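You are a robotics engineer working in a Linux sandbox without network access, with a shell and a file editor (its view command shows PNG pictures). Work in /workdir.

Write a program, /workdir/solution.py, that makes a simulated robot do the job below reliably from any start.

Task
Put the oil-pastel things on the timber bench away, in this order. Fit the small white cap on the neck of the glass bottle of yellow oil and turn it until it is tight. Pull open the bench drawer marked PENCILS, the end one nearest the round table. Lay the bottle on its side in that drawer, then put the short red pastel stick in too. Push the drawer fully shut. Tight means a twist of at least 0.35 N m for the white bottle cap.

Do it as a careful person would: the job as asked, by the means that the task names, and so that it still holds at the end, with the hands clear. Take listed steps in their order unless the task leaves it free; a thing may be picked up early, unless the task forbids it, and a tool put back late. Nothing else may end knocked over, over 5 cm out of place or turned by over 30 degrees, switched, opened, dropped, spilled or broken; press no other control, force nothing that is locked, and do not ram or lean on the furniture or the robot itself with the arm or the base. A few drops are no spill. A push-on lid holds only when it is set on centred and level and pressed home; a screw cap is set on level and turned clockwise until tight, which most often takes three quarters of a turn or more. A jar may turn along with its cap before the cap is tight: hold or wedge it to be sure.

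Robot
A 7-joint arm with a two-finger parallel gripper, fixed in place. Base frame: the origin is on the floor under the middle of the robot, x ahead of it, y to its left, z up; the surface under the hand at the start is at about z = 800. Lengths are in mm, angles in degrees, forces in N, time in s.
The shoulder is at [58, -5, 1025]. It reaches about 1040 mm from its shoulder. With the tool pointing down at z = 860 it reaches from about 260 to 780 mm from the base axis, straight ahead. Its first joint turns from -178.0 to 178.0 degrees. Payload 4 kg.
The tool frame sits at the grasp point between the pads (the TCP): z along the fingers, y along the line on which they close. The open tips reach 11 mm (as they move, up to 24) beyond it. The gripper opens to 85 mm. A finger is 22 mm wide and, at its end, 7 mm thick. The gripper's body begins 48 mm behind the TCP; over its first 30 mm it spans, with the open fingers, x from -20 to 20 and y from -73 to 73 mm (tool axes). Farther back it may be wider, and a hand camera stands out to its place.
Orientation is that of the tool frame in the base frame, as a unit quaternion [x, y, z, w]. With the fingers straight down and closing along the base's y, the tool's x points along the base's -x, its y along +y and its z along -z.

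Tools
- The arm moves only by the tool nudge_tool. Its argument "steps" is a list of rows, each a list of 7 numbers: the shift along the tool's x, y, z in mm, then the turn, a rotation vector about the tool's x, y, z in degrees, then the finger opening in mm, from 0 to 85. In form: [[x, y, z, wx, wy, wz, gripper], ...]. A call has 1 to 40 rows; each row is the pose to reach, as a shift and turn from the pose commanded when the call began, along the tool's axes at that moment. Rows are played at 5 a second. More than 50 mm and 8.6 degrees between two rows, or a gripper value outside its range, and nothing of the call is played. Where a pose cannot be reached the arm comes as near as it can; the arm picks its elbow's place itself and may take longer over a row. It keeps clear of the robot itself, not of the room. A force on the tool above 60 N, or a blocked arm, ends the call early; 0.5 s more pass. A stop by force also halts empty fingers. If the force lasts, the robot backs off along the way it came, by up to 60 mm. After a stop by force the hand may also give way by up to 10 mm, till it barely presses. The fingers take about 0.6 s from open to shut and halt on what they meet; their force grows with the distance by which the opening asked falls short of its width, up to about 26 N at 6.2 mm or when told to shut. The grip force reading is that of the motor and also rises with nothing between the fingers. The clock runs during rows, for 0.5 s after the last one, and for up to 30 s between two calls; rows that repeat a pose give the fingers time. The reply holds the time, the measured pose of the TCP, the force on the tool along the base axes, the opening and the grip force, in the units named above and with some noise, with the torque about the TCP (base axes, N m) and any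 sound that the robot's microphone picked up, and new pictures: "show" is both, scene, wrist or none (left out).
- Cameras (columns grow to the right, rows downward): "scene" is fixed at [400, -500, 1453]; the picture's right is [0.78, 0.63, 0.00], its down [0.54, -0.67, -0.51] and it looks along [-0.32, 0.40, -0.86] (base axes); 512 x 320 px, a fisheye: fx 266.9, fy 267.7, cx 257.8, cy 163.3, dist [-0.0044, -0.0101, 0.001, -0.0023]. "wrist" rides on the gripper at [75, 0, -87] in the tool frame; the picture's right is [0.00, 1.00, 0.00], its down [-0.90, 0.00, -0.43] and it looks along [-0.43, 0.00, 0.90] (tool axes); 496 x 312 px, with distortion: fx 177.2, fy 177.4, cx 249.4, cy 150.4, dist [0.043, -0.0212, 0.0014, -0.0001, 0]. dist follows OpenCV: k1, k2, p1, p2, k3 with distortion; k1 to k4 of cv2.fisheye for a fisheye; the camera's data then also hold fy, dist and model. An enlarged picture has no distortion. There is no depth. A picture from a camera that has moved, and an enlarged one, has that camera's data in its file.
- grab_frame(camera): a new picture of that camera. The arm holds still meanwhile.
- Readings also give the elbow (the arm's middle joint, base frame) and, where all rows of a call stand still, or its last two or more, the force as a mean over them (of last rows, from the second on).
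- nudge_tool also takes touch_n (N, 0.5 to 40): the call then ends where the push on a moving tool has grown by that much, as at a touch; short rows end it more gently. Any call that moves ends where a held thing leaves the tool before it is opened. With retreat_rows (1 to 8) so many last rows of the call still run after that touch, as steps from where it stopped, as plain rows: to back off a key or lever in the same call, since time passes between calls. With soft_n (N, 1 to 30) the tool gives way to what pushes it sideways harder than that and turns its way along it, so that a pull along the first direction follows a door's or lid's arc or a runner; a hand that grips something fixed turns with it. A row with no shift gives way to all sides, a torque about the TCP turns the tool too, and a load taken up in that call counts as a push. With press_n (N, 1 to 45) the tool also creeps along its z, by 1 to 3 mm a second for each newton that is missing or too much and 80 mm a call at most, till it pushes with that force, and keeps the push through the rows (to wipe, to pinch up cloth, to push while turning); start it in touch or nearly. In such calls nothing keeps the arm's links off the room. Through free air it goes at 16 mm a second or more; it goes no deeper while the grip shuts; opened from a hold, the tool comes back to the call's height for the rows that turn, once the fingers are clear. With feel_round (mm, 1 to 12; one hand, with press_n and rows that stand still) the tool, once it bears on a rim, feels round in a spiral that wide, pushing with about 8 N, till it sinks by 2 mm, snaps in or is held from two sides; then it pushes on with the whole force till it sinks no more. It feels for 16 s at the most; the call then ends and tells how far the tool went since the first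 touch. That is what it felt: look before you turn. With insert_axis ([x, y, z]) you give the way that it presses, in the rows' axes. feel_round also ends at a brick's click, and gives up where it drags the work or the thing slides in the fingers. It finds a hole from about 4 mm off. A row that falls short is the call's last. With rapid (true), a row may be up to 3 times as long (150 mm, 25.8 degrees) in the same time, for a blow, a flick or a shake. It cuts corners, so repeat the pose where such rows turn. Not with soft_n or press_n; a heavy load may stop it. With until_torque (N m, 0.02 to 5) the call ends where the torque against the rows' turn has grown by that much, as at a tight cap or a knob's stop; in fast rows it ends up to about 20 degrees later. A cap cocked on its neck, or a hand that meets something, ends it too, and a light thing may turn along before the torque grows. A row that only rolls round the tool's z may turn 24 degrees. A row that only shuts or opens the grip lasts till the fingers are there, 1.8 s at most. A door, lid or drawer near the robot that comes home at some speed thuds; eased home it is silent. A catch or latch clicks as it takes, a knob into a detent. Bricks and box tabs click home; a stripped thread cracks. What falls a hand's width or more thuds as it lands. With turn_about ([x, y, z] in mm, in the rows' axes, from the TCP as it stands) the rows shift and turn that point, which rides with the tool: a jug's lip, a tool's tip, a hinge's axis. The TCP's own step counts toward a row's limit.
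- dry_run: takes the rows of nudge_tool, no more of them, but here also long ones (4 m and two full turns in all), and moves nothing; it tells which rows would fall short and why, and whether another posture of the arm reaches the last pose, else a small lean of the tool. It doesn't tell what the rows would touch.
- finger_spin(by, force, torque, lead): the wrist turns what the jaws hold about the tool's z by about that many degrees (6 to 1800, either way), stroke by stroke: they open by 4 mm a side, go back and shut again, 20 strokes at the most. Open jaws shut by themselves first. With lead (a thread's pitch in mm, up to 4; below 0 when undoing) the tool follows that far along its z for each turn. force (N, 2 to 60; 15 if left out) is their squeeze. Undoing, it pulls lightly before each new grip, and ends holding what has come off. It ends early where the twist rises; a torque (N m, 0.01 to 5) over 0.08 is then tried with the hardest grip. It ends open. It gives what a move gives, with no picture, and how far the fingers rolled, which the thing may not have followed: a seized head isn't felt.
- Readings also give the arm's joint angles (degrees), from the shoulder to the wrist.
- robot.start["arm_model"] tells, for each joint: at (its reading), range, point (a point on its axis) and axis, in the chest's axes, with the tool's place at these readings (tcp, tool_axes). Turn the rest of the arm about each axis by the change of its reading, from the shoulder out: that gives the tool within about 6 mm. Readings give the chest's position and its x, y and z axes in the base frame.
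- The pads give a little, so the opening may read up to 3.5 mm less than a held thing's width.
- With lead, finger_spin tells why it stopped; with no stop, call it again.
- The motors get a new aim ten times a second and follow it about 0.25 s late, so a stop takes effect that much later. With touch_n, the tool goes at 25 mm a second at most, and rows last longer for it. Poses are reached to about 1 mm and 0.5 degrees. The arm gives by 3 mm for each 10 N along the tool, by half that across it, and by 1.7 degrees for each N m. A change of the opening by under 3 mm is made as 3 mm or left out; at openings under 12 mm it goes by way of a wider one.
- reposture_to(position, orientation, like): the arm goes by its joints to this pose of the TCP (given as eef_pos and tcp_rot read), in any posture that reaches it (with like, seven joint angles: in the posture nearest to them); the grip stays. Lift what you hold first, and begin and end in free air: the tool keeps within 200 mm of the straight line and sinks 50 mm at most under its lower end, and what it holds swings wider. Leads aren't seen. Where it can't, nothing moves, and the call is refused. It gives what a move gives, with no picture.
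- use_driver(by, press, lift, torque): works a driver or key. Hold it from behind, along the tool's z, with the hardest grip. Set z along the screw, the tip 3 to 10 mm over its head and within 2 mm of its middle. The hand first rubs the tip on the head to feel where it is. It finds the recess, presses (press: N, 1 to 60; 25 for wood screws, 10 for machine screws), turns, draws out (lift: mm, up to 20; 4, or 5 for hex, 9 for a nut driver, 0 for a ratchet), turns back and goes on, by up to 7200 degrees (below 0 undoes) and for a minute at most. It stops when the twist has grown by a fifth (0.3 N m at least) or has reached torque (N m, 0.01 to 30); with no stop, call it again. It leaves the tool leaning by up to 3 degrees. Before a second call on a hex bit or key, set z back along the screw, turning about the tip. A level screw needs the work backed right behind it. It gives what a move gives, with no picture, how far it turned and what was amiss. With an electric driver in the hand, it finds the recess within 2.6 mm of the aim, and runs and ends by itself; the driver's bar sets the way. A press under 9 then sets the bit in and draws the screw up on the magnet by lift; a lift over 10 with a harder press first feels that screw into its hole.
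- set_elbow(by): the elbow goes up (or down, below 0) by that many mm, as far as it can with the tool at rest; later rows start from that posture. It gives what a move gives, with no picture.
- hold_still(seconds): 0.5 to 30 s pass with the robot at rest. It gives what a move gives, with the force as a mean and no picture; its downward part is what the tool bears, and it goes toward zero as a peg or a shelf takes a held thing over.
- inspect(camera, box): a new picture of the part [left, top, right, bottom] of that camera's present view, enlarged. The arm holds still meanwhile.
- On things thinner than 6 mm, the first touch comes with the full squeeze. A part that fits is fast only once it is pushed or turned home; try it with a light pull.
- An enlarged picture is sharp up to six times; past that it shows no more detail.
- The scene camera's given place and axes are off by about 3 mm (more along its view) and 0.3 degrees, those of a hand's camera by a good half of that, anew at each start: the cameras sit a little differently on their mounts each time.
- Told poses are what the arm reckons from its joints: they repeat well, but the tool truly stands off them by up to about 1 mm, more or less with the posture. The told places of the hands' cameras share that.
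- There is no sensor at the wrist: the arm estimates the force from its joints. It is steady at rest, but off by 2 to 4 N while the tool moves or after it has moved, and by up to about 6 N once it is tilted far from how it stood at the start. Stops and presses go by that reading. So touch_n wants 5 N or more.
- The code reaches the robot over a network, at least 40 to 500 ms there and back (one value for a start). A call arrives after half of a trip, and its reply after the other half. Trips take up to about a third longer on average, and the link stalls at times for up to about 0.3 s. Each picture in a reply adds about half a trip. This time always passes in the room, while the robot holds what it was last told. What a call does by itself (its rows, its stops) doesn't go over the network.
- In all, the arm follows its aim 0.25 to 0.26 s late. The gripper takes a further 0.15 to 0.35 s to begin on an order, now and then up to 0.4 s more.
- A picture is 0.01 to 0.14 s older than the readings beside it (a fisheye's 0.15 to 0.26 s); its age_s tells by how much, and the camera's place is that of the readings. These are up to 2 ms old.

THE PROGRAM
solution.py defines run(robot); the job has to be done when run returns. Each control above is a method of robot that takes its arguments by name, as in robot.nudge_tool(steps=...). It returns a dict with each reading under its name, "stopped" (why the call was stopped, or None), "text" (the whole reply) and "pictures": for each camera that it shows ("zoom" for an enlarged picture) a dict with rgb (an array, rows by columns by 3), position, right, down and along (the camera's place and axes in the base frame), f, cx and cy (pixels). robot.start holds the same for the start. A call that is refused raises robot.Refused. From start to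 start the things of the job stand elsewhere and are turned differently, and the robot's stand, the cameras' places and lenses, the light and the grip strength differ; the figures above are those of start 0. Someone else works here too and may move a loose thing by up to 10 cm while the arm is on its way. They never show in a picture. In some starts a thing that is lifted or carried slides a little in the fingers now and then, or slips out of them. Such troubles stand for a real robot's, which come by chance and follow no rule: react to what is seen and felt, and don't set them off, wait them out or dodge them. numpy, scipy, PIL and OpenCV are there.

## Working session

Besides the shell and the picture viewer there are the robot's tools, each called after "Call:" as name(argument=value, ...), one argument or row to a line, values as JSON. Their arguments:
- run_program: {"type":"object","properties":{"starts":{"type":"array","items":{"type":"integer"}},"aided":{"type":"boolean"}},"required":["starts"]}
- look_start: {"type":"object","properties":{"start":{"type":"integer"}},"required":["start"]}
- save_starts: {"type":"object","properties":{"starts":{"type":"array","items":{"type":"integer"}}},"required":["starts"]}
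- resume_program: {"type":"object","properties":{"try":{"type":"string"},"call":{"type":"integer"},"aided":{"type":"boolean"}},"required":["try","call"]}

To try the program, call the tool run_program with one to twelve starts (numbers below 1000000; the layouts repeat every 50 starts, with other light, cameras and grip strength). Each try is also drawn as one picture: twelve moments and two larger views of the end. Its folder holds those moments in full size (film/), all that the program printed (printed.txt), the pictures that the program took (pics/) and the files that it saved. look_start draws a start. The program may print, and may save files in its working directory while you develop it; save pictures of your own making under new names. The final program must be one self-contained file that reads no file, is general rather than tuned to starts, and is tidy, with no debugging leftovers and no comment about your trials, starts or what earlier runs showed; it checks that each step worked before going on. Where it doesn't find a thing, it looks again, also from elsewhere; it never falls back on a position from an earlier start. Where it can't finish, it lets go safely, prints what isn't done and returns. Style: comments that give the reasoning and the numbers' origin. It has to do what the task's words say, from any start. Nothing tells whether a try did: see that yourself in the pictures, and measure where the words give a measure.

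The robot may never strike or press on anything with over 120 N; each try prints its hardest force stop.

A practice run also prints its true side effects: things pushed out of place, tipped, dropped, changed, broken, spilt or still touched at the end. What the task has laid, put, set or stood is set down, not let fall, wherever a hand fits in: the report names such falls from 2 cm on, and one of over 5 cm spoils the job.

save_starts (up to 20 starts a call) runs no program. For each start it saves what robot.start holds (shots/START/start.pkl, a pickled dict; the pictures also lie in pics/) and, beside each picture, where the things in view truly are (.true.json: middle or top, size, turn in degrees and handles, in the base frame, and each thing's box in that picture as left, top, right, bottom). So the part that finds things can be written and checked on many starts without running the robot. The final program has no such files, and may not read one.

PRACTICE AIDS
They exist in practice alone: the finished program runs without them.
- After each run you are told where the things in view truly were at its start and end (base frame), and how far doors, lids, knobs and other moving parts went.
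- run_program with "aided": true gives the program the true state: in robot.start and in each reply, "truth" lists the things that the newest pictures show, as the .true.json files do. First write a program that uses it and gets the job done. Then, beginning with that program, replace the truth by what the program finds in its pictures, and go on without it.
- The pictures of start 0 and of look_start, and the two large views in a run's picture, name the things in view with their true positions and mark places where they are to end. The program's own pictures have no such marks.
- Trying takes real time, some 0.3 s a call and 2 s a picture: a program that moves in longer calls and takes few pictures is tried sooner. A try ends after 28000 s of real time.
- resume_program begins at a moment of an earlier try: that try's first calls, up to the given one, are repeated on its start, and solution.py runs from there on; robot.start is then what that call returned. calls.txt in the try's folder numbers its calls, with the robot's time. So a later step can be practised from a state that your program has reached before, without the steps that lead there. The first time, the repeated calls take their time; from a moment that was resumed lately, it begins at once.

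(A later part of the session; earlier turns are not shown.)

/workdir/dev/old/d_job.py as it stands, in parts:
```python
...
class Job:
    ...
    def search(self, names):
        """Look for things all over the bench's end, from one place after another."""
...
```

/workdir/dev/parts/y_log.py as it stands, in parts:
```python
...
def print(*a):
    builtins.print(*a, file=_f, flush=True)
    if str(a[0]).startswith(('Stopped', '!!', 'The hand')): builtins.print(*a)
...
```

View /workdir/view/m.png

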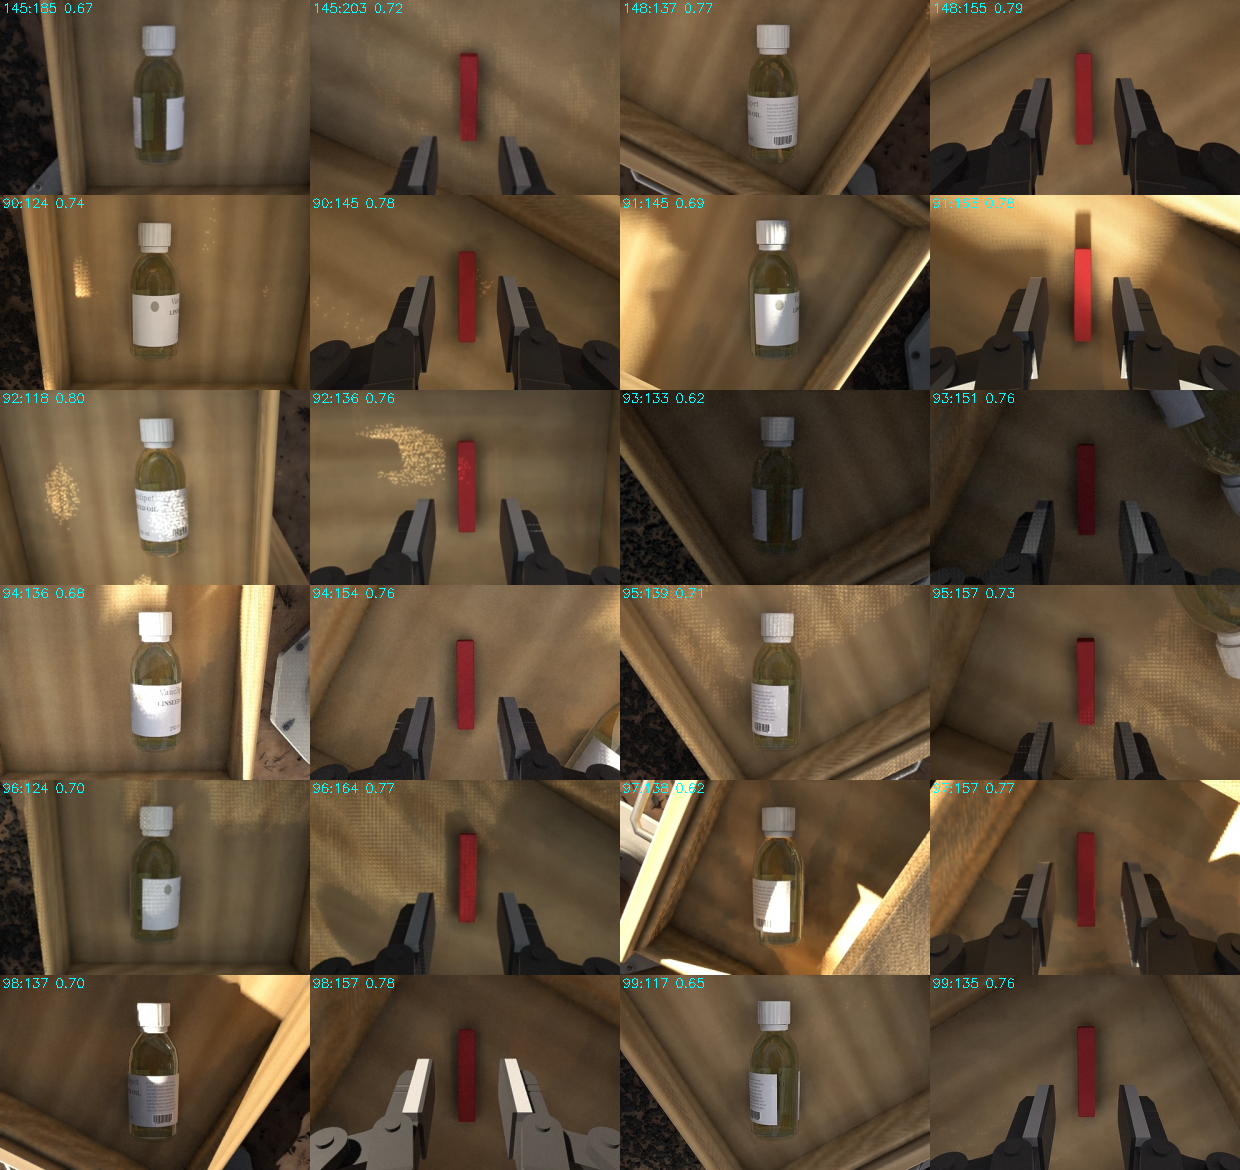

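```bash
cd /workdir/runs/059_start145; sed -n '/^97 /,/^170 /p' log.txt | cut -c1-175; grep -h "TORQUE\|torque" ../059_*/log.txt | tr '\n' ' '
```

```text
97 t199 go<tighten_cap<cap_bottle p [144.3, 645.6, 916.3] F [0.5, -1.3, 1.3] M [0.21, 0.1, 0.01] w 85.3 0.0 j [83, 54, 1, 45, -1, 81, -40] 
98 t201 turn_step<tighten_cap<cap_bottle p [144.3, 645.5, 916.3] F [0.7, -0.2, 1.2] M [0.03, 0.15, -0.07] w 85.3 0.0 j [83, 54, 2, 45, -1, 81, -43] 
99 t202 turn_step<tighten_cap<cap_bottle p [144.2, 645.5, 916.2] F [0.4, -0.1, 1.3] M [0.04, 0.1, -0.13] w 85.3 0.1 j [84, 54, 3, 45, -2, 82, -47] 
100 t204 turn_step<tighten_cap<cap_bottle p [144.8, 645.4, 916.2] F [0.2, 0.0, 0.6] M [0.04, 0.04, -0.04] w 85.3 0.1 j [84, 54, 4, 45, -2, 82, -51] 
101 t206 turn_step<tighten_cap<cap_bottle p [144.2, 645.2, 915.4] F [-0.5, -0.2, 0.4] M [0.0, -0.08, -0.05] w 85.3 0.1 j [84, 54, 4, 45, -3, 81, -54] 
102 t207 go<settle<tighten_cap<cap_bottle p [144.5, 645.3, 910.3] F [-0.6, 0.0, 1.4] M [-0.01, -0.05, -0.01] w 85.3 0.0 j [84, 54, 4, 45, -3, 81, -54] 
103 t210 feel<tighten_cap<cap_bottle p [144.3, 645.4, 897.9] F [-0.7, -1.0, 2.7] M [0.15, 0.04, 0.01] w 85.3 0.1 j [84, 54, 4, 47, -3, 79, -54] stopped in row 7: the force on 
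104 t212 turn_step<tighten_cap<cap_bottle p [144.3, 645.8, 897.6] F [-1.1, -2.1, 15.4] M [0.08, 0.04, -0.02] w 85.3 0.1 j [84, 54, 4, 48, -3, 78, -54] mean force: [-1.18, -1.5
105 t213 turn_step<tighten_cap<cap_bottle p [144.2, 646.1, 897.4] F [-0.7, -4.1, 24.0] M [0.03, 0.09, -0.01] w 85.3 0.1 j [84, 54, 4, 48, -3, 77, -54] mean force: [-0.71, -4.0
106 t215 turn_step<tighten_cap<cap_bottle p [144.1, 646.3, 897.3] F [-0.2, -2.6, 31.6] M [-0.13, 0.12, -0.02] w 85.3 0.0 j [84, 54, 4, 49, -3, 77, -54] mean force: [-0.47, -3.
107 t217 turn_step<tighten_cap<cap_bottle p [144.1, 646.4, 897.2] F [-0.4, -2.0, 38.5] M [-0.27, 0.14, -0.02] w 85.3 0.1 j [84, 54, 4, 49, -3, 76, -54] mean force: [-0.51, -2.
108 t219 turn_step<tighten_cap<cap_bottle p [144.2, 646.6, 897.2] F [-1.1, -2.6, 43.3] M [-0.33, 0.13, -0.04] w 85.3 0.1 j [84, 54, 4, 49, -3, 76, -54] mean force: [-1.21, -2.
109 t221 turn_step<tighten_cap<cap_bottle p [144.5, 646.1, 897.1] F [1.2, -0.6, 42.8] M [-0.37, 0.22, 0.3] w 85.3 0.1 j [84, 53, 4, 50, -4, 76, -57] 
110 t222 turn_step<tighten_cap<cap_bottle p [145.1, 645.8, 897.2] F [0.7, -5.2, 44.9] M [-0.11, 0.23, 0.42] w 85.3 0.0 j [84, 53, 5, 50, -4, 76, -60] 
111 t224 turn_step<tighten_cap<cap_bottle p [146.2, 644.9, 897.3] F [2.2, 1.2, 43.8] M [-0.46, 0.34, 0.2] w 85.3 0.0 j [85, 53, 6, 50, -5, 75, -64] 
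112 t226 turn_step<tighten_cap<cap_bottle p [146.5, 644.4, 897.3] F [1.9, -2.0, 43.5] M [-0.36, 0.51, 0.31] w 85.3 0.0 j [85, 53, 7, 51, -6, 75, -68] 
113 t228 turn_step<tighten_cap<cap_bottle p [146.5, 643.9, 897.2] F [1.8, -2.3, 44.6] M [-0.32, 0.44, 0.26] w 85.3 0.0 j [85, 53, 8, 51, -7, 75, -71] 
114 t230 turn_step<tighten_cap<cap_bottle p [147.4, 643.2, 897.3] F [0.0, -1.9, 44.7] M [-0.34, 0.24, 0.44] w 85.3 0.0 j [86, 53, 9, 51, -7, 75, -75] 
115 t232 turn_step<tighten_cap<cap_bottle p [147.6, 642.1, 897.1] F [1.8, -0.7, 45.1] M [-0.29, 0.43, 0.27] w 85.3 0.0 j [86, 52, 10, 52, -8, 75, -78] 
116 t234 turn_step<tighten_cap<cap_bottle p [147.8, 641.7, 897.1] F [0.8, -3.3, 44.6] M [-0.19, 0.44, 0.32] w 85.3 0.1 j [86, 52, 10, 52, -9, 75, -82] 
117 t235 turn_step<tighten_cap<cap_bottle p [148.5, 640.9, 897.5] F [1.5, -2.1, 44.9] M [-0.28, 0.29, 0.29] w 85.3 0.0 j [86, 52, 11, 52, -9, 75, -86] 
118 t239 turn_step<tighten_cap<cap_bottle p [144.7, 644.7, 899.6] F [0.2, -1.0, 0.8] M [0.14, 0.11, 0.04] w 85.3 0.1 j [87, 54, 12, 47, -9, 79, -87] mean force: [0.35, -1.31, 
119 t241 go<tighten_cap<cap_bottle p [144.5, 645.3, 927.9] F [0.0, -0.4, -0.1] M [0.14, 0.06, -0.11] w 85.3 0.2 j [86, 54, 12, 44, -9, 84, -88] 
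  TORQUE 0.39
120 t244 go<tighten_cap<cap_bottle p [144.8, 645.3, 916.0] F [-0.8, -0.3, 0.3] M [0.0, -0.1, -0.26] w 85.3 0.1 j [82, 54, -1, 45, 1, 81, -27] 
121 t246 turn_step<tighten_cap<cap_bottle p [145.0, 645.2, 916.2] F [-1.0, -0.3, 0.4] M [0.01, -0.22, -0.19] w 85.3 0.1 j [82, 54, -1, 45, 1, 81, -31] 
122 t248 turn_step<tighten_cap<cap_bottle p [144.3, 644.7, 915.4] F [-0.2, 0.4, 0.5] M [-0.15, -0.08, -0.22] w 85.3 0.1 j [82, 54, 0, 45, 0, 81, -35] 
123 t250 turn_step<tighten_cap<cap_bottle p [144.6, 644.8, 916.0] F [0.2, -0.2, 0.9] M [0.02, 0.07, -0.13] w 85.3 0.1 j [83, 54, 1, 45, -1, 81, -38] 
124 t251 turn_step<tighten_cap<cap_bottle p [144.7, 644.8, 915.9] F [0.3, 0.4, 0.6] M [-0.1, -0.07, -0.19] w 85.3 0.0 j [83, 54, 2, 45, -1, 81, -42] 
125 t252 go<settle<tighten_cap<cap_bottle p [144.5, 645.5, 909.3] F [0.5, -0.4, 0.4] M [0.01, -0.05, -0.17] w 85.3 0.0 j [83, 54, 2, 46, -1, 80, -42] 
126 t255 feel<tighten_cap<cap_bottle p [144.7, 645.8, 898.0] F [-0.2, -1.3, 1.5] M [0.08, 0.08, -0.26] w 85.3 0.1 j [83, 55, 2, 47, -1, 79, -42] stopped in row 8: the force on
127 t257 turn_step<tighten_cap<cap_bottle p [144.8, 646.8, 897.5] F [-0.7, -3.0, 15.0] M [0.0, 0.04, -0.3] w 85.3 0.0 j [83, 54, 2, 48, -1, 78, -42] mean force: [-0.22, -2.24,
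128 t258 turn_step<tighten_cap<cap_bottle p [144.8, 647.1, 897.4] F [0.3, -3.0, 23.6] M [-0.11, 0.06, -0.28] w 85.3 0.0 j [83, 54, 2, 48, -1, 77, -42] mean force: [0.18, -3.31
129 t260 turn_step<tighten_cap<cap_bottle p [144.9, 647.3, 897.3] F [-0.1, -2.8, 31.7] M [-0.22, 0.02, -0.29] w 85.3 0.0 j [83, 54, 2, 48, -1, 77, -42] mean force: [-0.32, -2.
130 t262 turn_step<tighten_cap<cap_bottle p [145.0, 647.3, 897.2] F [-0.3, -2.7, 38.4] M [-0.34, 0.01, -0.3] w 85.3 0.1 j [83, 54, 2, 49, -1, 76, -42] mean force: [-0.34, -2.6
131 t264 turn_step<tighten_cap<cap_bottle p [145.1, 647.4, 897.2] F [-0.4, -1.9, 43.9] M [-0.47, 0.01, -0.3] w 85.3 0.0 j [83, 54, 2, 49, -1, 76, -42] mean force: [-0.46, -1.9
132 t266 turn_step<tighten_cap<cap_bottle p [145.3, 647.5, 897.2] F [1.2, -2.3, 44.0] M [-0.43, 0.14, 0.23] w 85.3 0.1 j [83, 54, 2, 49, -2, 76, -45] 
133 t268 turn_step<tighten_cap<cap_bottle p [146.6, 646.6, 897.3] F [1.3, -0.2, 44.1] M [-0.62, 0.09, 0.19] w 85.3 0.0 j [84, 54, 3, 49, -2, 76, -49] 
134 t270 turn_step<tighten_cap<cap_bottle p [147.7, 646.2, 897.2] F [0.6, -0.7, 45.2] M [-0.57, -0.05, 0.26] w 85.3 0.0 j [84, 54, 4, 49, -3, 76, -52] 
135 t271 turn_step<tighten_cap<cap_bottle p [148.1, 646.1, 897.2] F [0.1, -2.2, 45.1] M [-0.45, -0.17, 0.25] w 85.3 0.0 j [84, 53, 4, 50, -4, 76, -56] 
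136 t273 turn_step<tighten_cap<cap_bottle p [148.9, 644.9, 897.2] F [0.8, 1.0, 43.4] M [-0.63, -0.04, 0.13] w 85.3 0.1 j [84, 53, 5, 50, -4, 76, -59] 
137 t275 turn_step<tighten_cap<cap_bottle p [149.1, 644.7, 897.2] F [1.0, -1.8, 44.6] M [-0.64, 0.08, 0.26] w 85.3 0.0 j [84, 53, 6, 50, -5, 76, -63] 
138 t277 turn_step<tighten_cap<cap_bottle p [149.6, 644.1, 897.3] F [1.7, -0.4, 44.3] M [-0.66, 0.11, 0.33] w 85.3 0.1 j [85, 53, 7, 50, -6, 75, -66] 
139 t279 turn_step<tighten_cap<cap_bottle p [150.0, 643.4, 897.4] F [2.3, -0.7, 43.8] M [-0.56, 0.3, 0.39] w 85.3 0.2 j [85, 53, 8, 50, -6, 76, -70] 
140 t280 turn_step<tighten_cap<cap_bottle p [150.0, 643.2, 897.4] F [1.5, -0.9, 42.7] M [-0.55, 0.23, 0.38] w 85.3 0.0 j [85, 53, 9, 50, -7, 76, -74] 
141 t284 turn_step<tighten_cap<cap_bottle p [144.3, 645.2, 900.2] F [0.2, -1.1, 0.4] M [0.32, 0.14, -0.11] w 85.3 0.1 j [86, 54, 9, 47, -7, 79, -75] mean force: [0.71, -1.25, 
142 t286 go<tighten_cap<cap_bottle p [144.8, 645.6, 927.8] F [-0.4, -0.6, -1.2] M [0.28, 0.17, -0.09] w 85.3 0.0 j [85, 54, 9, 44, -7, 83, -76] 
  TORQUE 0.48
143 t287 go<cap_bottle p [145.0, 645.3, 994.7] F [0.3, 0.2, 0.3] M [-0.03, 0.05, -0.16] w 85.3 0.1 j [85, 53, 9, 32, -7, 95, -76] 
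144 t288 go<cap_bottle p [142.0, 627.2, 1020.5] F [0.3, 0.1, -0.3] M [-0.02, 0.0, -0.19] w 85.3 0.0 j [85, 49, 9, 35, -7, 96, -76] 
145 t292 reposture<travel<travel<take_handle<slide_drawer<open_drawer p [209.0, 558.0, 1038.2] F [0.4, -0.8, -0.6] M [-0.16, 0.14, -0.16] w 85.3 0.2 j [58, 38, 6, 67, -44, 84,
146 t295 reposture<travel<travel<take_handle<slide_drawer<open_drawer p [268.5, 516.9, 1020.7] F [1.1, 1.8, 0.8] M [-0.4, 0.27, 0.23] w 85.3 0.1 j [34, 37, -2, 105, -82, 73, -
147 t299 go<take_handle<slide_drawer<open_drawer p [268.6, 517.6, 711.0] F [0.0, 0.2, 1.8] M [-0.43, -0.09, -0.09] w 35.6 0.0 j [34, 78, -3, 95, -91, 70, -108] 
148 PIC zoom<find_handle<see_handle<take_handle<slide_drawer<open_drawer
  HANDLE [0.5 2.5 0.5] 0.0
149 t300 go<take_handle<slide_drawer<open_drawer p [256.0, 533.4, 704.7] F [1.5, 0.1, 1.2] M [-0.49, 0.18, 0.02] w 35.6 0.0 j [36, 79, -4, 95, -93, 68, -106] 
150 t303 feel<take_handle<slide_drawer<open_drawer p [235.4, 566.2, 694.7] F [1.0, -0.2, 1.2] M [-0.25, 0.09, 0.04] w 35.6 0.0 j [39, 80, -7, 93, -96, 65, -107] 
151 t305 grip<take_handle<slide_drawer<open_drawer p [236.1, 566.3, 692.3] F [1.3, -2.7, 0.2] M [-0.41, 0.31, 0.08] w 9.7 27.4 j [39, 80, -6, 93, -96, 65, -107] mean force: [1
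152 t311 slide_drawer<open_drawer p [235.6, 269.6, 692.9] F [-1.2, 4.4, -1.7] M [-0.21, 0.34, -0.08] w 9.7 26.8 j [11, 82, 9, 115, -72, 75, -80] 
153 t313 grip<slide_drawer<open_drawer p [235.6, 269.7, 692.9] F [1.5, 0.2, 0.7] M [-0.13, 0.06, 0.0] w 36.5 0.0 j [11, 82, 9, 115, -72, 75, -81] mean force: [0.67, -0.69, -0.
154 t315 go<slide_drawer<open_drawer p [265.4, 217.9, 711.2] F [0.0, 1.5, -0.8] M [-0.14, 0.18, 0.05] w 36.5 0.1 j [6, 79, 14, 112, -64, 80, -84] 
155 PIC zoom<find_handle<see_handle<slide_drawer<open_drawer
  HANDLE [1.5 3.5 1. ] 296.69881413480545
156 t319 go<slide_drawer<open_drawer p [265.2, 221.0, 1020.1] F [1.2, -0.4, -1.1] M [0.04, 0.24, -0.13] w 36.5 0.0 j [11, 30, 22, 123, -52, 98, -116] 
157 t325 reposture<reposture<travel<travel<pick<lay_bottle p [290.8, 195.4, 805.7] F [0.1, -1.6, 1.5] M [0.09, -0.02, -0.21] w 36.5 0.0 j [22, 30, -10, 126, -12, 32, -56] 
158 t329 reposture<reposture<travel<travel<pick<lay_bottle p [156.3, 554.3, 1021.0] F [0.8, 1.3, -0.4] M [-0.03, 0.25, -0.09] w 36.5 0.0 j [30, 29, -43, 130, 31, -34, 4] 
159 t332 grip<pick<lay_bottle p [156.6, 554.2, 1020.5] F [1.0, 1.1, -0.5] M [0.0, 0.26, -0.08] w 85.3 0.0 j [30, 29, -43, 130, 31, -34, 4] mean force: [0.87, 1.17, -0.6]
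160 PIC zoom<close_look<find_again<look_again<pick<lay_bottle
  LOOK bottle [149.5 630.5 872.8] 40  score 0.54 change 18.9 
161 PIC view<find_again<look_again<pick<lay_bottle
162 PIC zoom<close_look<find<find_again<look_again<pick<lay_bottle
  LOOK bottle [149.7 631.  872.2] 40  score 0.52 change 1.4 
!! again bottle [143.7 648.5 873.5] [149.5 630.5 872.8]
163 t335 go<pick<lay_bottle p [161.8, 534.7, 899.1] F [2.2, 1.4, 1.2] M [-0.26, 0.34, 0.21] w 85.3 0.0 j [38, 49, -31, 136, 27, -57, 22] 
164 PIC zoom<close_look<find_again<look_again<pick<lay_bottle
  LOOK bottle [150.  631.5 872.5] 40  score 0.52 change 1.1 
165 t337 go<pick<lay_bottle p [163.0, 537.7, 899.5] F [1.9, 0.8, 0.3] M [-0.22, 0.18, 0.11] w 85.3 0.1 j [38, 49, -31, 135, 28, -55, 22] 
166 t338 go<pick<lay_bottle p [157.0, 577.7, 883.2] F [0.8, 1.5, 0.2] M [-0.12, 0.19, 0.12] w 85.3 0.0 j [43, 52, -30, 130, 24, -54, 22] 
167 PIC zoom<close_look<find_again<look_again<pick<lay_bottle
  LOOK bottle [149.7 631.5 872.2] 40  score 0.50 change 0.4 
168 t342 feel<pick<lay_bottle p [151.0, 629.2, 862.8] F [1.7, 1.6, 0.1] M [-0.3, 0.09, 0.26] w 85.3 0.1 j [48, 57, -30, 120, 22, -50, 22] 
169 t343 go<settle<pick<lay_bottle p [149.1, 628.7, 861.2] F [1.3, 2.3, -0.1] M [-0.24, 0.14, 0.27] w 85.3 0.1 j [48, 57, -30, 121, 21, -52, 23] 
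170 t344 go<settle<pick<lay_bottle p [151.5, 628.9, 863.4] F [1.1, 2.1, -0.6] M [-0.22, 0.13, 0.17] w 85.3 0.1 j [48, 56, -30, 121, 22, -50, 22] 
!! torque 0.32   TORQUE 0.39   TORQUE 0.48   TORQUE 0.46   TORQUE 0.44   TORQUE 0.42   TORQUE 0.49   TORQUE 0.49   TORQUE 0.56   TORQUE 0.41   TORQUE 0.51   TORQUE 0.44   TORQUE 0.48   TORQUE 0.53   TORQUE 0.48   TORQUE 0.46 
```

```bash
cd /workdir/dev && cat > t65.py <<'E'
import glob,re,numpy as np
rows=[]
for f in sorted(glob.glob('/workdir/runs/0[3-5]*/log.txt')):
    L=open(f).read().split('\n'); neck=None; T=[]; b=None
    for i,l in enumerate(L):
        m=re.search(r'CAPNECK \(.*array\(\[(.*?)\]\)\) from',l)
        if m: neck=np.array([float(x) for x in m.group(1).split(',')])
        m=re.search(r'(?:TORQUE|!! torque) (\S+)',l)
        if m: T.append(float(m.group(1)))
        if T and 'LOOK bottle' in l and 'pick<lay_bottle' in L[i-1] and b is None:
            b=np.array([float(x) for x in re.search(r'\[(.*?)\]',l).group(1).split()])
    if b is not None and neck is not None:
        d=(b-neck)[:2]; r=neck[:2]-(58,-5); R=np.linalg.norm(r); r/=R
        rows.append((f.split('/')[-2],len(T),R,d@r,d[1]*r[0]-d[0]*r[1],T))
for n in range(1,7):
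    A=np.array([r[2:5] for r in rows if r[1]==n])
    if len(A): print(n,len(A),'radial',np.percentile(A[:,1],[0,10,50,90,100]).round(1),'tang',np.percentile(A[:,2],[0,10,50,90,100]).round(1))
for r in rows:
    if r[1]>1: print(r[0],r[1],round(r[2]),round(r[3],1),round(r[4],1),r[5])
E
python t65.py
```

```text
1 107 radial [-7.9 -4.5 -1.5  1.2  4.9] tang [-9.8 -4.4 -1.2  2.3  4.5]
2 52 radial [-12.   -7.9  -5.4  -0.1   3.6] tang [-9.4 -7.5 -4.4  1.2  3.5]
3 13 radial [-17.  -13.4  -9.3  -3.5  -3. ] tang [-9.  -8.  -4.5 -1.8 -0.4]
030_start162 2 642 -6.3 -4.3 [0.3, 0.48]
031_start2 2 620 -5.8 -6.3 [0.39, 0.42]
031_start5 2 632 3.6 1.5 [0.42, 0.46]
031_start6 2 550 -1.2 -4.4 [0.41, 0.48]
031_start8 2 643 -6.2 -4.5 [0.42, 0.5]
031_start9 2 633 -3.9 -5.5 [0.35, 0.5]
032_start12 2 643 -7.9 -4.4 [0.4, 0.46]
032_start17 2 632 -5.8 -6.1 [0.4, 0.47]
032_start5 2 636 0.1 2.6 [0.4, 0.49]
033_start11 3 634 -3.1 -0.4 [0.35, 0.36, 0.46]
033_start18 2 650 -3.0 -9.4 [0.42, 0.51]
034_start22 3 652 -9.7 -6.0 [0.33, 0.36, 0.42]
035_start167 2 622 -5.5 -8.4 [0.41, 0.46]
035_start176 3 658 -5.2 -3.6 [0.37, 0.22, 0.38]
035_start177 2 565 -1.9 -4.1 [0.28, 0.44]
035_start178 2 615 -2.6 0.2 [0.38, 0.47]
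036_start180 2 625 -6.6 -7.4 [0.39, 0.52]
036_start181 2 646 -5.3 -5.7 [0.42, 0.46]
036_start183 2 634 -2.9 -4.9 [0.38, 0.46]
036_start184 3 631 -10.0 -2.2 [0.37, 0.38, 0.47]
036_start185 2 639 -9.8 -7.3 [0.35, 0.49]
036_start186 2 620 -6.8 -1.3 [0.42, 0.51]
036_start187 3 620 -5.1 -2.2 [0.38, 0.35, 0.54]
036_start188 2 566 -0.0 -1.8 [0.41, 0.49]
036_start189 2 645 -8.1 -7.5 [0.38, 0.42]
037_start201 2 585 3.3 1.3 [0.17, 0.46]
037_start203 2 651 -5.4 -4.7 [0.41, 0.48]
037_start204 2 619 -7.9 -2.5 [0.43, 0.43]
037_start206 2 549 -2.4 -4.5 [0.4, 0.53]
037_start208 2 639 -7.0 -0.5 [0.33, 0.44]
038_start209 2 627 -6.3 3.5 [0.37, 0.41]
038_start211 2 633 -4.6 -1.6 [0.35, 0.61]
038_start212 2 644 -6.7 -3.3 [0.4, 0.54]
038_start213 2 644 -7.6 -3.1 [0.35, 0.42]
038_start220 3 623 -13.9 -9.0 [0.39, 0.36, 0.5]
040_start222 3 646 -9.3 -7.0 [0.36, 0.4, 0.45]
040_start225 2 643 -5.2 -8.4 [0.38, 0.48]
040_start227 2 577 -1.8 -7.0 [0.36, 0.42]
040_start230 2 585 -6.2 -8.8 [0.43, 0.41]
042_start282 2 585 -3.9 -5.3 [0.39, 0.54]
042_start283 2 634 -4.4 -4.1 [0.27, 0.54]
042_start284 3 627 -6.3 -1.8 [0.38, 0.37, 0.44]
042_start285 3 635 -3.0 -1.8 [0.4, 0.4, 0.43]
042_start286 2 621 -0.4 -0.2 [0.41, 0.46]
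042_start287 2 611 -3.5 -7.5 [0.4, 0.45]
042_start71304 2 616 -5.7 -2.6 [0.39, 0.44]
043_start188 2 587 -1.6 -3.9 [0.4, 0.51]
043_start284 2 627 -2.2 -1.6 [0.38, 0.52]
044_start162 2 637 -8.0 -5.6 [0.4, 0.56]
045_start257 2 632 -6.9 -6.5 [0.4, 0.44]
045_start258 2 640 -5.5 -3.4 [0.38, 0.46]
045_start259 2 633 -5.9 2.7 [0.35, 0.47]
045_start261 2 635 0.2 -4.6 [0.36, 0.43]
046_start262 2 645 -8.4 -7.0 [0.43, 0.42]
046_start263 2 645 -6.7 -6.2 [0.31, 0.42]
046_start272 3 646 -11.1 -5.3 [0.41, 0.38, 0.33]
048_start262 2 646 -12.0 -3.5 [0.4, 0.49]
050_start289 3 647 -9.9 -6.8 [0.29, 0.39, 0.55]
051_start277 2 565 -4.3 -3.7 [0.4, 0.49]
051_start281 2 648 -6.2 -4.6 [0.41, 0.42]
051_start302 3 619 -8.3 -4.5 [0.27, 0.37, 0.44]
051_start305 2 632 1.7 3.3 [0.36, 0.42]
059_start145 3 659 -17.0 -8.3 [0.32, 0.39, 0.48]
059_start91 2 653 -6.1 -6.8 [0.42, 0.49]
059_start94 2 660 -2.0 -8.4 [0.41, 0.51]
```

Call:
run_program(
  starts=[140,141,142,143,144,146,147,149,195,198,306,307],
)

```text
start 140: the program ran to its end; ended at 372 s after 184 calls; force stops 0; side effects: none; picture: runs/060_start140/film.png
truly, at the start (base frame, mm): linseed oil bottle middle [690.0, 565.0, 871.0], turned 106.0 degrees; pencils drawer middle [732.0, 397.0, 670.0], slid to 0.0 (shut 0.0, open 340.0); dark red pastel middle [675.0, 491.0, 806.0], turned -85.0 degrees; white bottle cap middle [550.0, 330.0, 811.0], turned 0.0 degrees
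truly, at the end (base frame, mm): pencils drawer middle [732.0, 397.0, 670.0], slid to 0.0 (shut 0.0, open 340.0)
truly, parts that move: pencils drawer slides from 0 (shut) to 340 (open) mm: 0 at the start, 0 to 293.6 on the way, 0 at the end; rags drawer slides from 0 (shut) to 340 (open) mm: 0 at the start, 0 to 0 on the way, 0 at the end

start 141: the program ran to its end; ended at 390 s after 200 calls; force stops 0; side effects: none; picture: runs/060_start141/film.png
truly, at the start (base frame, mm): linseed oil bottle middle [532.0, -207.0, 871.0], turned 49.0 degrees; pencils drawer middle [799.0, -237.0, 670.0], slid to 0.0 (shut 0.0, open 340.0); dark red pastel middle [896.0, -80.0, 806.0], turned 65.0 degrees; white bottle cap middle [622.0, -156.0, 811.0], turned -45.0 degrees
truly, at the end (base frame, mm): pencils drawer middle [799.0, -237.0, 670.0], slid to -0.0 (shut 0.0, open 340.0)
truly, parts that move: pencils drawer slides from 0 (shut) to 340 (open) mm: 0 at the start, 0 to 295.9 on the way, -0 at the end; rags drawer slides from 0 (shut) to 340 (open) mm: 0 at the start, 0 to 0 on the way, 0 at the end

start 142: the program ran to its end; ended at 289 s after 153 calls; force stops 0; side effects: none; picture: runs/060_start142/film.png
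truly, at the start (base frame, mm): linseed oil bottle middle [584.0, 679.0, 871.0], turned -132.0 degrees; pencils drawer middle [783.0, 447.0, 670.0], slid to 0.0 (shut 0.0, open 340.0); dark red pastel middle [655.0, 349.0, 806.0], turned -41.0 degrees
truly, at the end (base frame, mm): pencils drawer middle [783.0, 447.0, 670.0], slid to -0.0 (shut 0.0, open 340.0)
truly, parts that move: pencils drawer slides from 0 (shut) to 340 (open) mm: 0 at the start, 0 to 296.1 on the way, -0 at the end; rags drawer slides from 0 (shut) to 340 (open) mm: 0 at the start, 0 to 0 on the way, 0 at the end

start 143: the program ran to its end; ended at 301 s after 166 calls; force stops 0; side effects: none; picture: runs/060_start143/film.png
truly, at the start (base frame, mm): linseed oil bottle middle [672.0, -411.0, 871.0], turned 114.0 degrees; pencils drawer middle [682.0, -304.0, 670.0], slid to 0.0 (shut 0.0, open 340.0); dark red pastel middle [815.0, -172.0, 806.0], turned 62.0 degrees
truly, at the end (base frame, mm): pencils drawer middle [682.0, -304.0, 670.0], slid to 0.0 (shut 0.0, open 340.0)
truly, parts that move: pencils drawer slides from 0 (shut) to 340 (open) mm: 0 at the start, 0 to 299.5 on the way, 0 at the end; rags drawer slides from 0 (shut) to 340 (open) mm: 0 at the start, 0 to 0 on the way, 0 at the end

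start 144: the program ran to its end; ended at 347 s after 181 calls; force stops 0; side effects: none; picture: runs/060_start144/film.png
truly, at the start (base frame, mm): linseed oil bottle middle [716.0, 14.0, 871.0], turned 33.0 degrees; pencils drawer middle [753.0, 121.0, 670.0], slid to 0.0 (shut 0.0, open 340.0); dark red pastel middle [602.0, 216.0, 806.0], turned -123.0 degrees
truly, at the end (base frame, mm): pencils drawer middle [753.0, 121.0, 670.0], slid to -0.0 (shut 0.0, open 340.0)
truly, parts that move: pencils drawer slides from 0 (shut) to 340 (open) mm: 0 at the start, 0 to 295.7 on the way, -0 at the end; rags drawer slides from 0 (shut) to 340 (open) mm: 0 at the start, 0 to 0 on the way, 0 at the end

start 146: the program ran to its end; ended at 414 s after 197 calls; force stops 0; side effects: none; picture: runs/060_start146/film.png
truly, at the start (base frame, mm): linseed oil bottle middle [630.0, 621.0, 871.0], turned 142.0 degrees; pencils drawer middle [732.0, 397.0, 670.0], slid to 0.0 (shut 0.0, open 340.0); dark red pastel middle [763.0, 509.0, 806.0], turned -93.0 degrees
truly, at the end (base frame, mm): pencils drawer middle [732.0, 397.0, 670.0], slid to -0.0 (shut 0.0, open 340.0)
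truly, parts that move: pencils drawer slides from 0 (shut) to 340 (open) mm: 0 at the start, 0 to 293.8 on the way, -0 at the end; rags drawer slides from 0 (shut) to 340 (open) mm: 0 at the start, 0 to 0 on the way, 0 at the end
!! torque 0.21

start 147: the program ran to its end; ended at 1223 s after 553 calls; force stops 15, the hardest at 84 N; side effects: none; picture: runs/060_start147/film.png
truly, at the start (base frame, mm): linseed oil bottle middle [738.0, 491.0, 871.0], turned -64.0 degrees; pencils drawer middle [597.0, 367.0, 670.0], slid to 0.0 (shut 0.0, open 340.0); dark red pastel middle [462.0, 218.0, 806.0], turned 56.0 degrees; raw linen canvas middle [775.0, 50.0, 809.0], turned -88.0 degrees; rags drawer middle [597.0, 22.0, 670.0], slid to 0.0 (shut 0.0, open 340.0)
truly, at the end (base frame, mm): linseed oil bottle middle [312.0, 340.0, 667.0], turned -148.0 degrees; pencils drawer middle [369.0, 367.0, 670.0], slid to 228.1 (shut 0.0, open 340.0); pencils drawer tray top [372.0, 367.0, 638.0], turned -90.0 degrees; dark red pastel middle [458.0, 236.0, 806.0], turned 56.0 degrees; raw linen canvas middle [775.0, 50.0, 809.0], turned -88.0 degrees
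truly, parts that move: pencils drawer slides from 0 (shut) to 340 (open) mm: 0 at the start, 0 to 228.1 on the way, 228.1 at the end; rags drawer slides from 0 (shut) to 340 (open) mm: 0 at the start, 0 to 0 on the way, 0 at the end
e force on the tool passed its limit at 78 N (the readings are from after the stop); the commanded pose is now the measured one
!! let go 223
!! stop 241 go<put_pastel stopped in row 2: the force on the tool passed its limit at 84 N (the readings are from after the stop); the commanded pose is now the measured one
!! let go 250
!! stop 269 go<put_pastel stopped in row 2: the force on the tool passed its limit at 84 N (the readings are from after the stop); the commanded pose is now the measured one
!! let go 278
!! stop 297 go<put_pastel stopped in row 2: the force on the tool passed its limit at 77 N (the readings are from after the stop); the commanded pose is now the measured one
!! let go 306
!! stop 324 go<put_pastel stopped in row 2: the force on the tool passed its limit at 76 N (the readings are from after the stop); the commanded pose is now the measured one
!! let go 333
!! stop 351 go<put_pastel stopped in row 2: the force on the tool passed its limit at 76 N (the readings are from after the stop); the commanded pose is now the measured one
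!! let go 360
!! stop 378 go<put_pastel stopped in row 2: the force on the tool passed its limit at 80 N (the readings are from after the stop); the commanded pose is now the measured one
!! let go 387
!! stop 405 go<put_pastel stopped in row 2: the force on the tool passed its limit at 76 N (the readings are from after the stop); the commanded pose is now the measured one
!! let go 414
!! stop 433 go<put_pastel stopped in row 2: the force on the tool passed its limit at 82 N (the readings are from after the stop); the commanded pose is now the measured one
!! let go 442
!! stop 460 go<put_pastel stopped in row 2: the force on the tool passed its limit at 75 N (the readings are from after the stop); the commanded pose is now the measured one
!! let go 469
!! stop 487 go<put_pastel stopped in row 2: the force on the tool passed its limit at 76 N (the readings are from after the stop); the commanded pose is now the measured one
!! let go 496
!! stop 514 go<put_pastel stopped in row 2: the force on the tool passed its limit at 80 N (the readings are from after the stop); the commanded pose is now the measured one
!! let go 523
!! stop 541 go<put_pastel stopped in row 2: the force on the tool passed its limit at 72 N (the readings are from after the stop); the commanded pose is now the measured one
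!! let go 550
Stopped: a step kept going wrong. Not done: putting the pastel in, shutting the drawer.
!! let go 553

start 149: the program ran to its end; ended at 384 s after 196 calls; force stops 0; side effects: none; picture: runs/060_start149/film.png
truly, at the start (base frame, mm): linseed oil bottle middle [666.0, 173.0, 871.0], turned 172.0 degrees; pencils drawer middle [697.0, 267.0, 670.0], slid to 0.0 (shut 0.0, open 340.0); dark red pastel middle [784.0, 282.0, 806.0], turned -92.0 degrees; white bottle cap middle [630.0, 450.0, 811.0], turned -90.0 degrees
truly, at the end (base frame, mm): pencils drawer middle [697.0, 267.0, 670.0], slid to -0.0 (shut 0.0, open 340.0)
truly, parts that move: pencils drawer slides from 0 (shut) to 340 (open) mm: 0 at the start, 0 to 297.9 on the way, -0 at the end; rags drawer slides from 0 (shut) to 340 (open) mm: 0 at the start, 0 to 0 on the way, 0 at the end

start 195: the program ran to its end; ended at 361 s after 192 calls; force stops 0; side effects: none; picture: runs/060_start195/film.png
truly, at the start (base frame, mm): linseed oil bottle middle [313.0, 778.0, 871.0], turned -107.0 degrees; pencils drawer middle [233.0, 797.0, 670.0], slid to 0.0 (shut 0.0, open 340.0); dark red pastel middle [238.0, 609.0, 806.0], turned -80.0 degrees
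truly, at the end (base frame, mm): pencils drawer middle [233.0, 797.0, 670.0], slid to 0.0 (shut 0.0, open 340.0)
truly, parts that move: pencils drawer slides from 0 (shut) to 340 (open) mm: 0 at the start, 0 to 297.9 on the way, 0 at the end; rags drawer slides from 0 (shut) to 340 (open) mm: 0 at the start, 0 to 0 on the way, 0 at the end

start 198: the program ran to its end; ended at 323 s after 170 calls; force stops 0; side effects: none; picture: runs/060_start198/film.png
truly, at the start (base frame, mm): linseed oil bottle middle [556.0, 420.0, 871.0], turned -20.0 degrees; pencils drawer middle [697.0, 367.0, 670.0], slid to 0.0 (shut 0.0, open 340.0); dark red pastel middle [813.0, 314.0, 806.0], turned -66.0 degrees
truly, at the end (base frame, mm): pencils drawer middle [697.0, 367.0, 670.0], slid to -0.0 (shut 0.0, open 340.0)
truly, parts that move: pencils drawer slides from 0 (shut) to 340 (open) mm: 0 at the start, 0 to 295.8 on the way, -0 at the end; rags drawer slides from 0 (shut) to 340 (open) mm: 0 at the start, 0 to 0 on the way, 0 at the end

start 306: the program ran to its end; ended at 394 s after 203 calls; force stops 0; side effects: none; picture: runs/060_start306/film.png
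truly, at the start (base frame, mm): linseed oil bottle middle [760.0, 264.0, 871.0], turned 33.0 degrees; pencils drawer middle [753.0, 121.0, 670.0], slid to 0.0 (shut 0.0, open 340.0); dark red pastel middle [762.0, 90.0, 806.0], turned -106.0 degrees
truly, at the end (base frame, mm): pencils drawer middle [753.0, 121.0, 670.0], slid to -0.0 (shut 0.0, open 340.0)
truly, parts that move: pencils drawer slides from 0 (shut) to 340 (open) mm: 0 at the start, 0 to 293.9 on the way, -0 at the end; rags drawer slides from 0 (shut) to 340 (open) mm: 0 at the start, 0 to 0 on the way, 0 at the end
!! again bottle [555.1 394.2 667. ] [548.1 387.2 667. ]

start 307: the program ran to its end; ended at 412 s after 204 calls; force stops 0; side effects: none; picture: runs/060_start307/film.png
truly, at the start (base frame, mm): linseed oil bottle middle [584.0, 517.0, 871.0], turned -109.0 degrees; pencils drawer middle [747.0, 317.0, 670.0], slid to 0.0 (shut 0.0, open 340.0); dark red pastel middle [686.0, 70.0, 806.0], turned -69.0 degrees
truly, at the end (base frame, mm): pencils drawer middle [747.0, 317.0, 670.0], slid to -0.0 (shut 0.0, open 340.0)
truly, parts that move: pencils drawer slides from 0 (shut) to 340 (open) mm: 0 at the start, 0 to 297.4 on the way, -0 at the end; rags drawer slides from 0 (shut) to 340 (open) mm: 0 at the start, 0 to 0 on the way, 0 at the end
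```

```bash
cd /workdir/runs/060_start147; grep -n "stop " log.txt | head -4 | cut -c1-150; awk '/^13[0-9] .*pastel/{f=1} f' log.txt | sed -n 1,62p | cut -c1-200
```

```text
185:!! stop 157 go<put_pastel stopped in row 2: the force on the tool passed its limit at 84 N (the readings are from after the stop); the commanded p
219:!! stop 185 go<put_pastel stopped in row 2: the force on the tool passed its limit at 83 N (the readings are from after the stop); the commanded p
254:!! stop 214 go<put_pastel stopped in row 2: the force on the tool passed its limit at 78 N (the readings are from after the stop); the commanded p
287:!! stop 241 go<put_pastel stopped in row 2: the force on the tool passed its limit at 84 N (the readings are from after the stop); the commanded p
```

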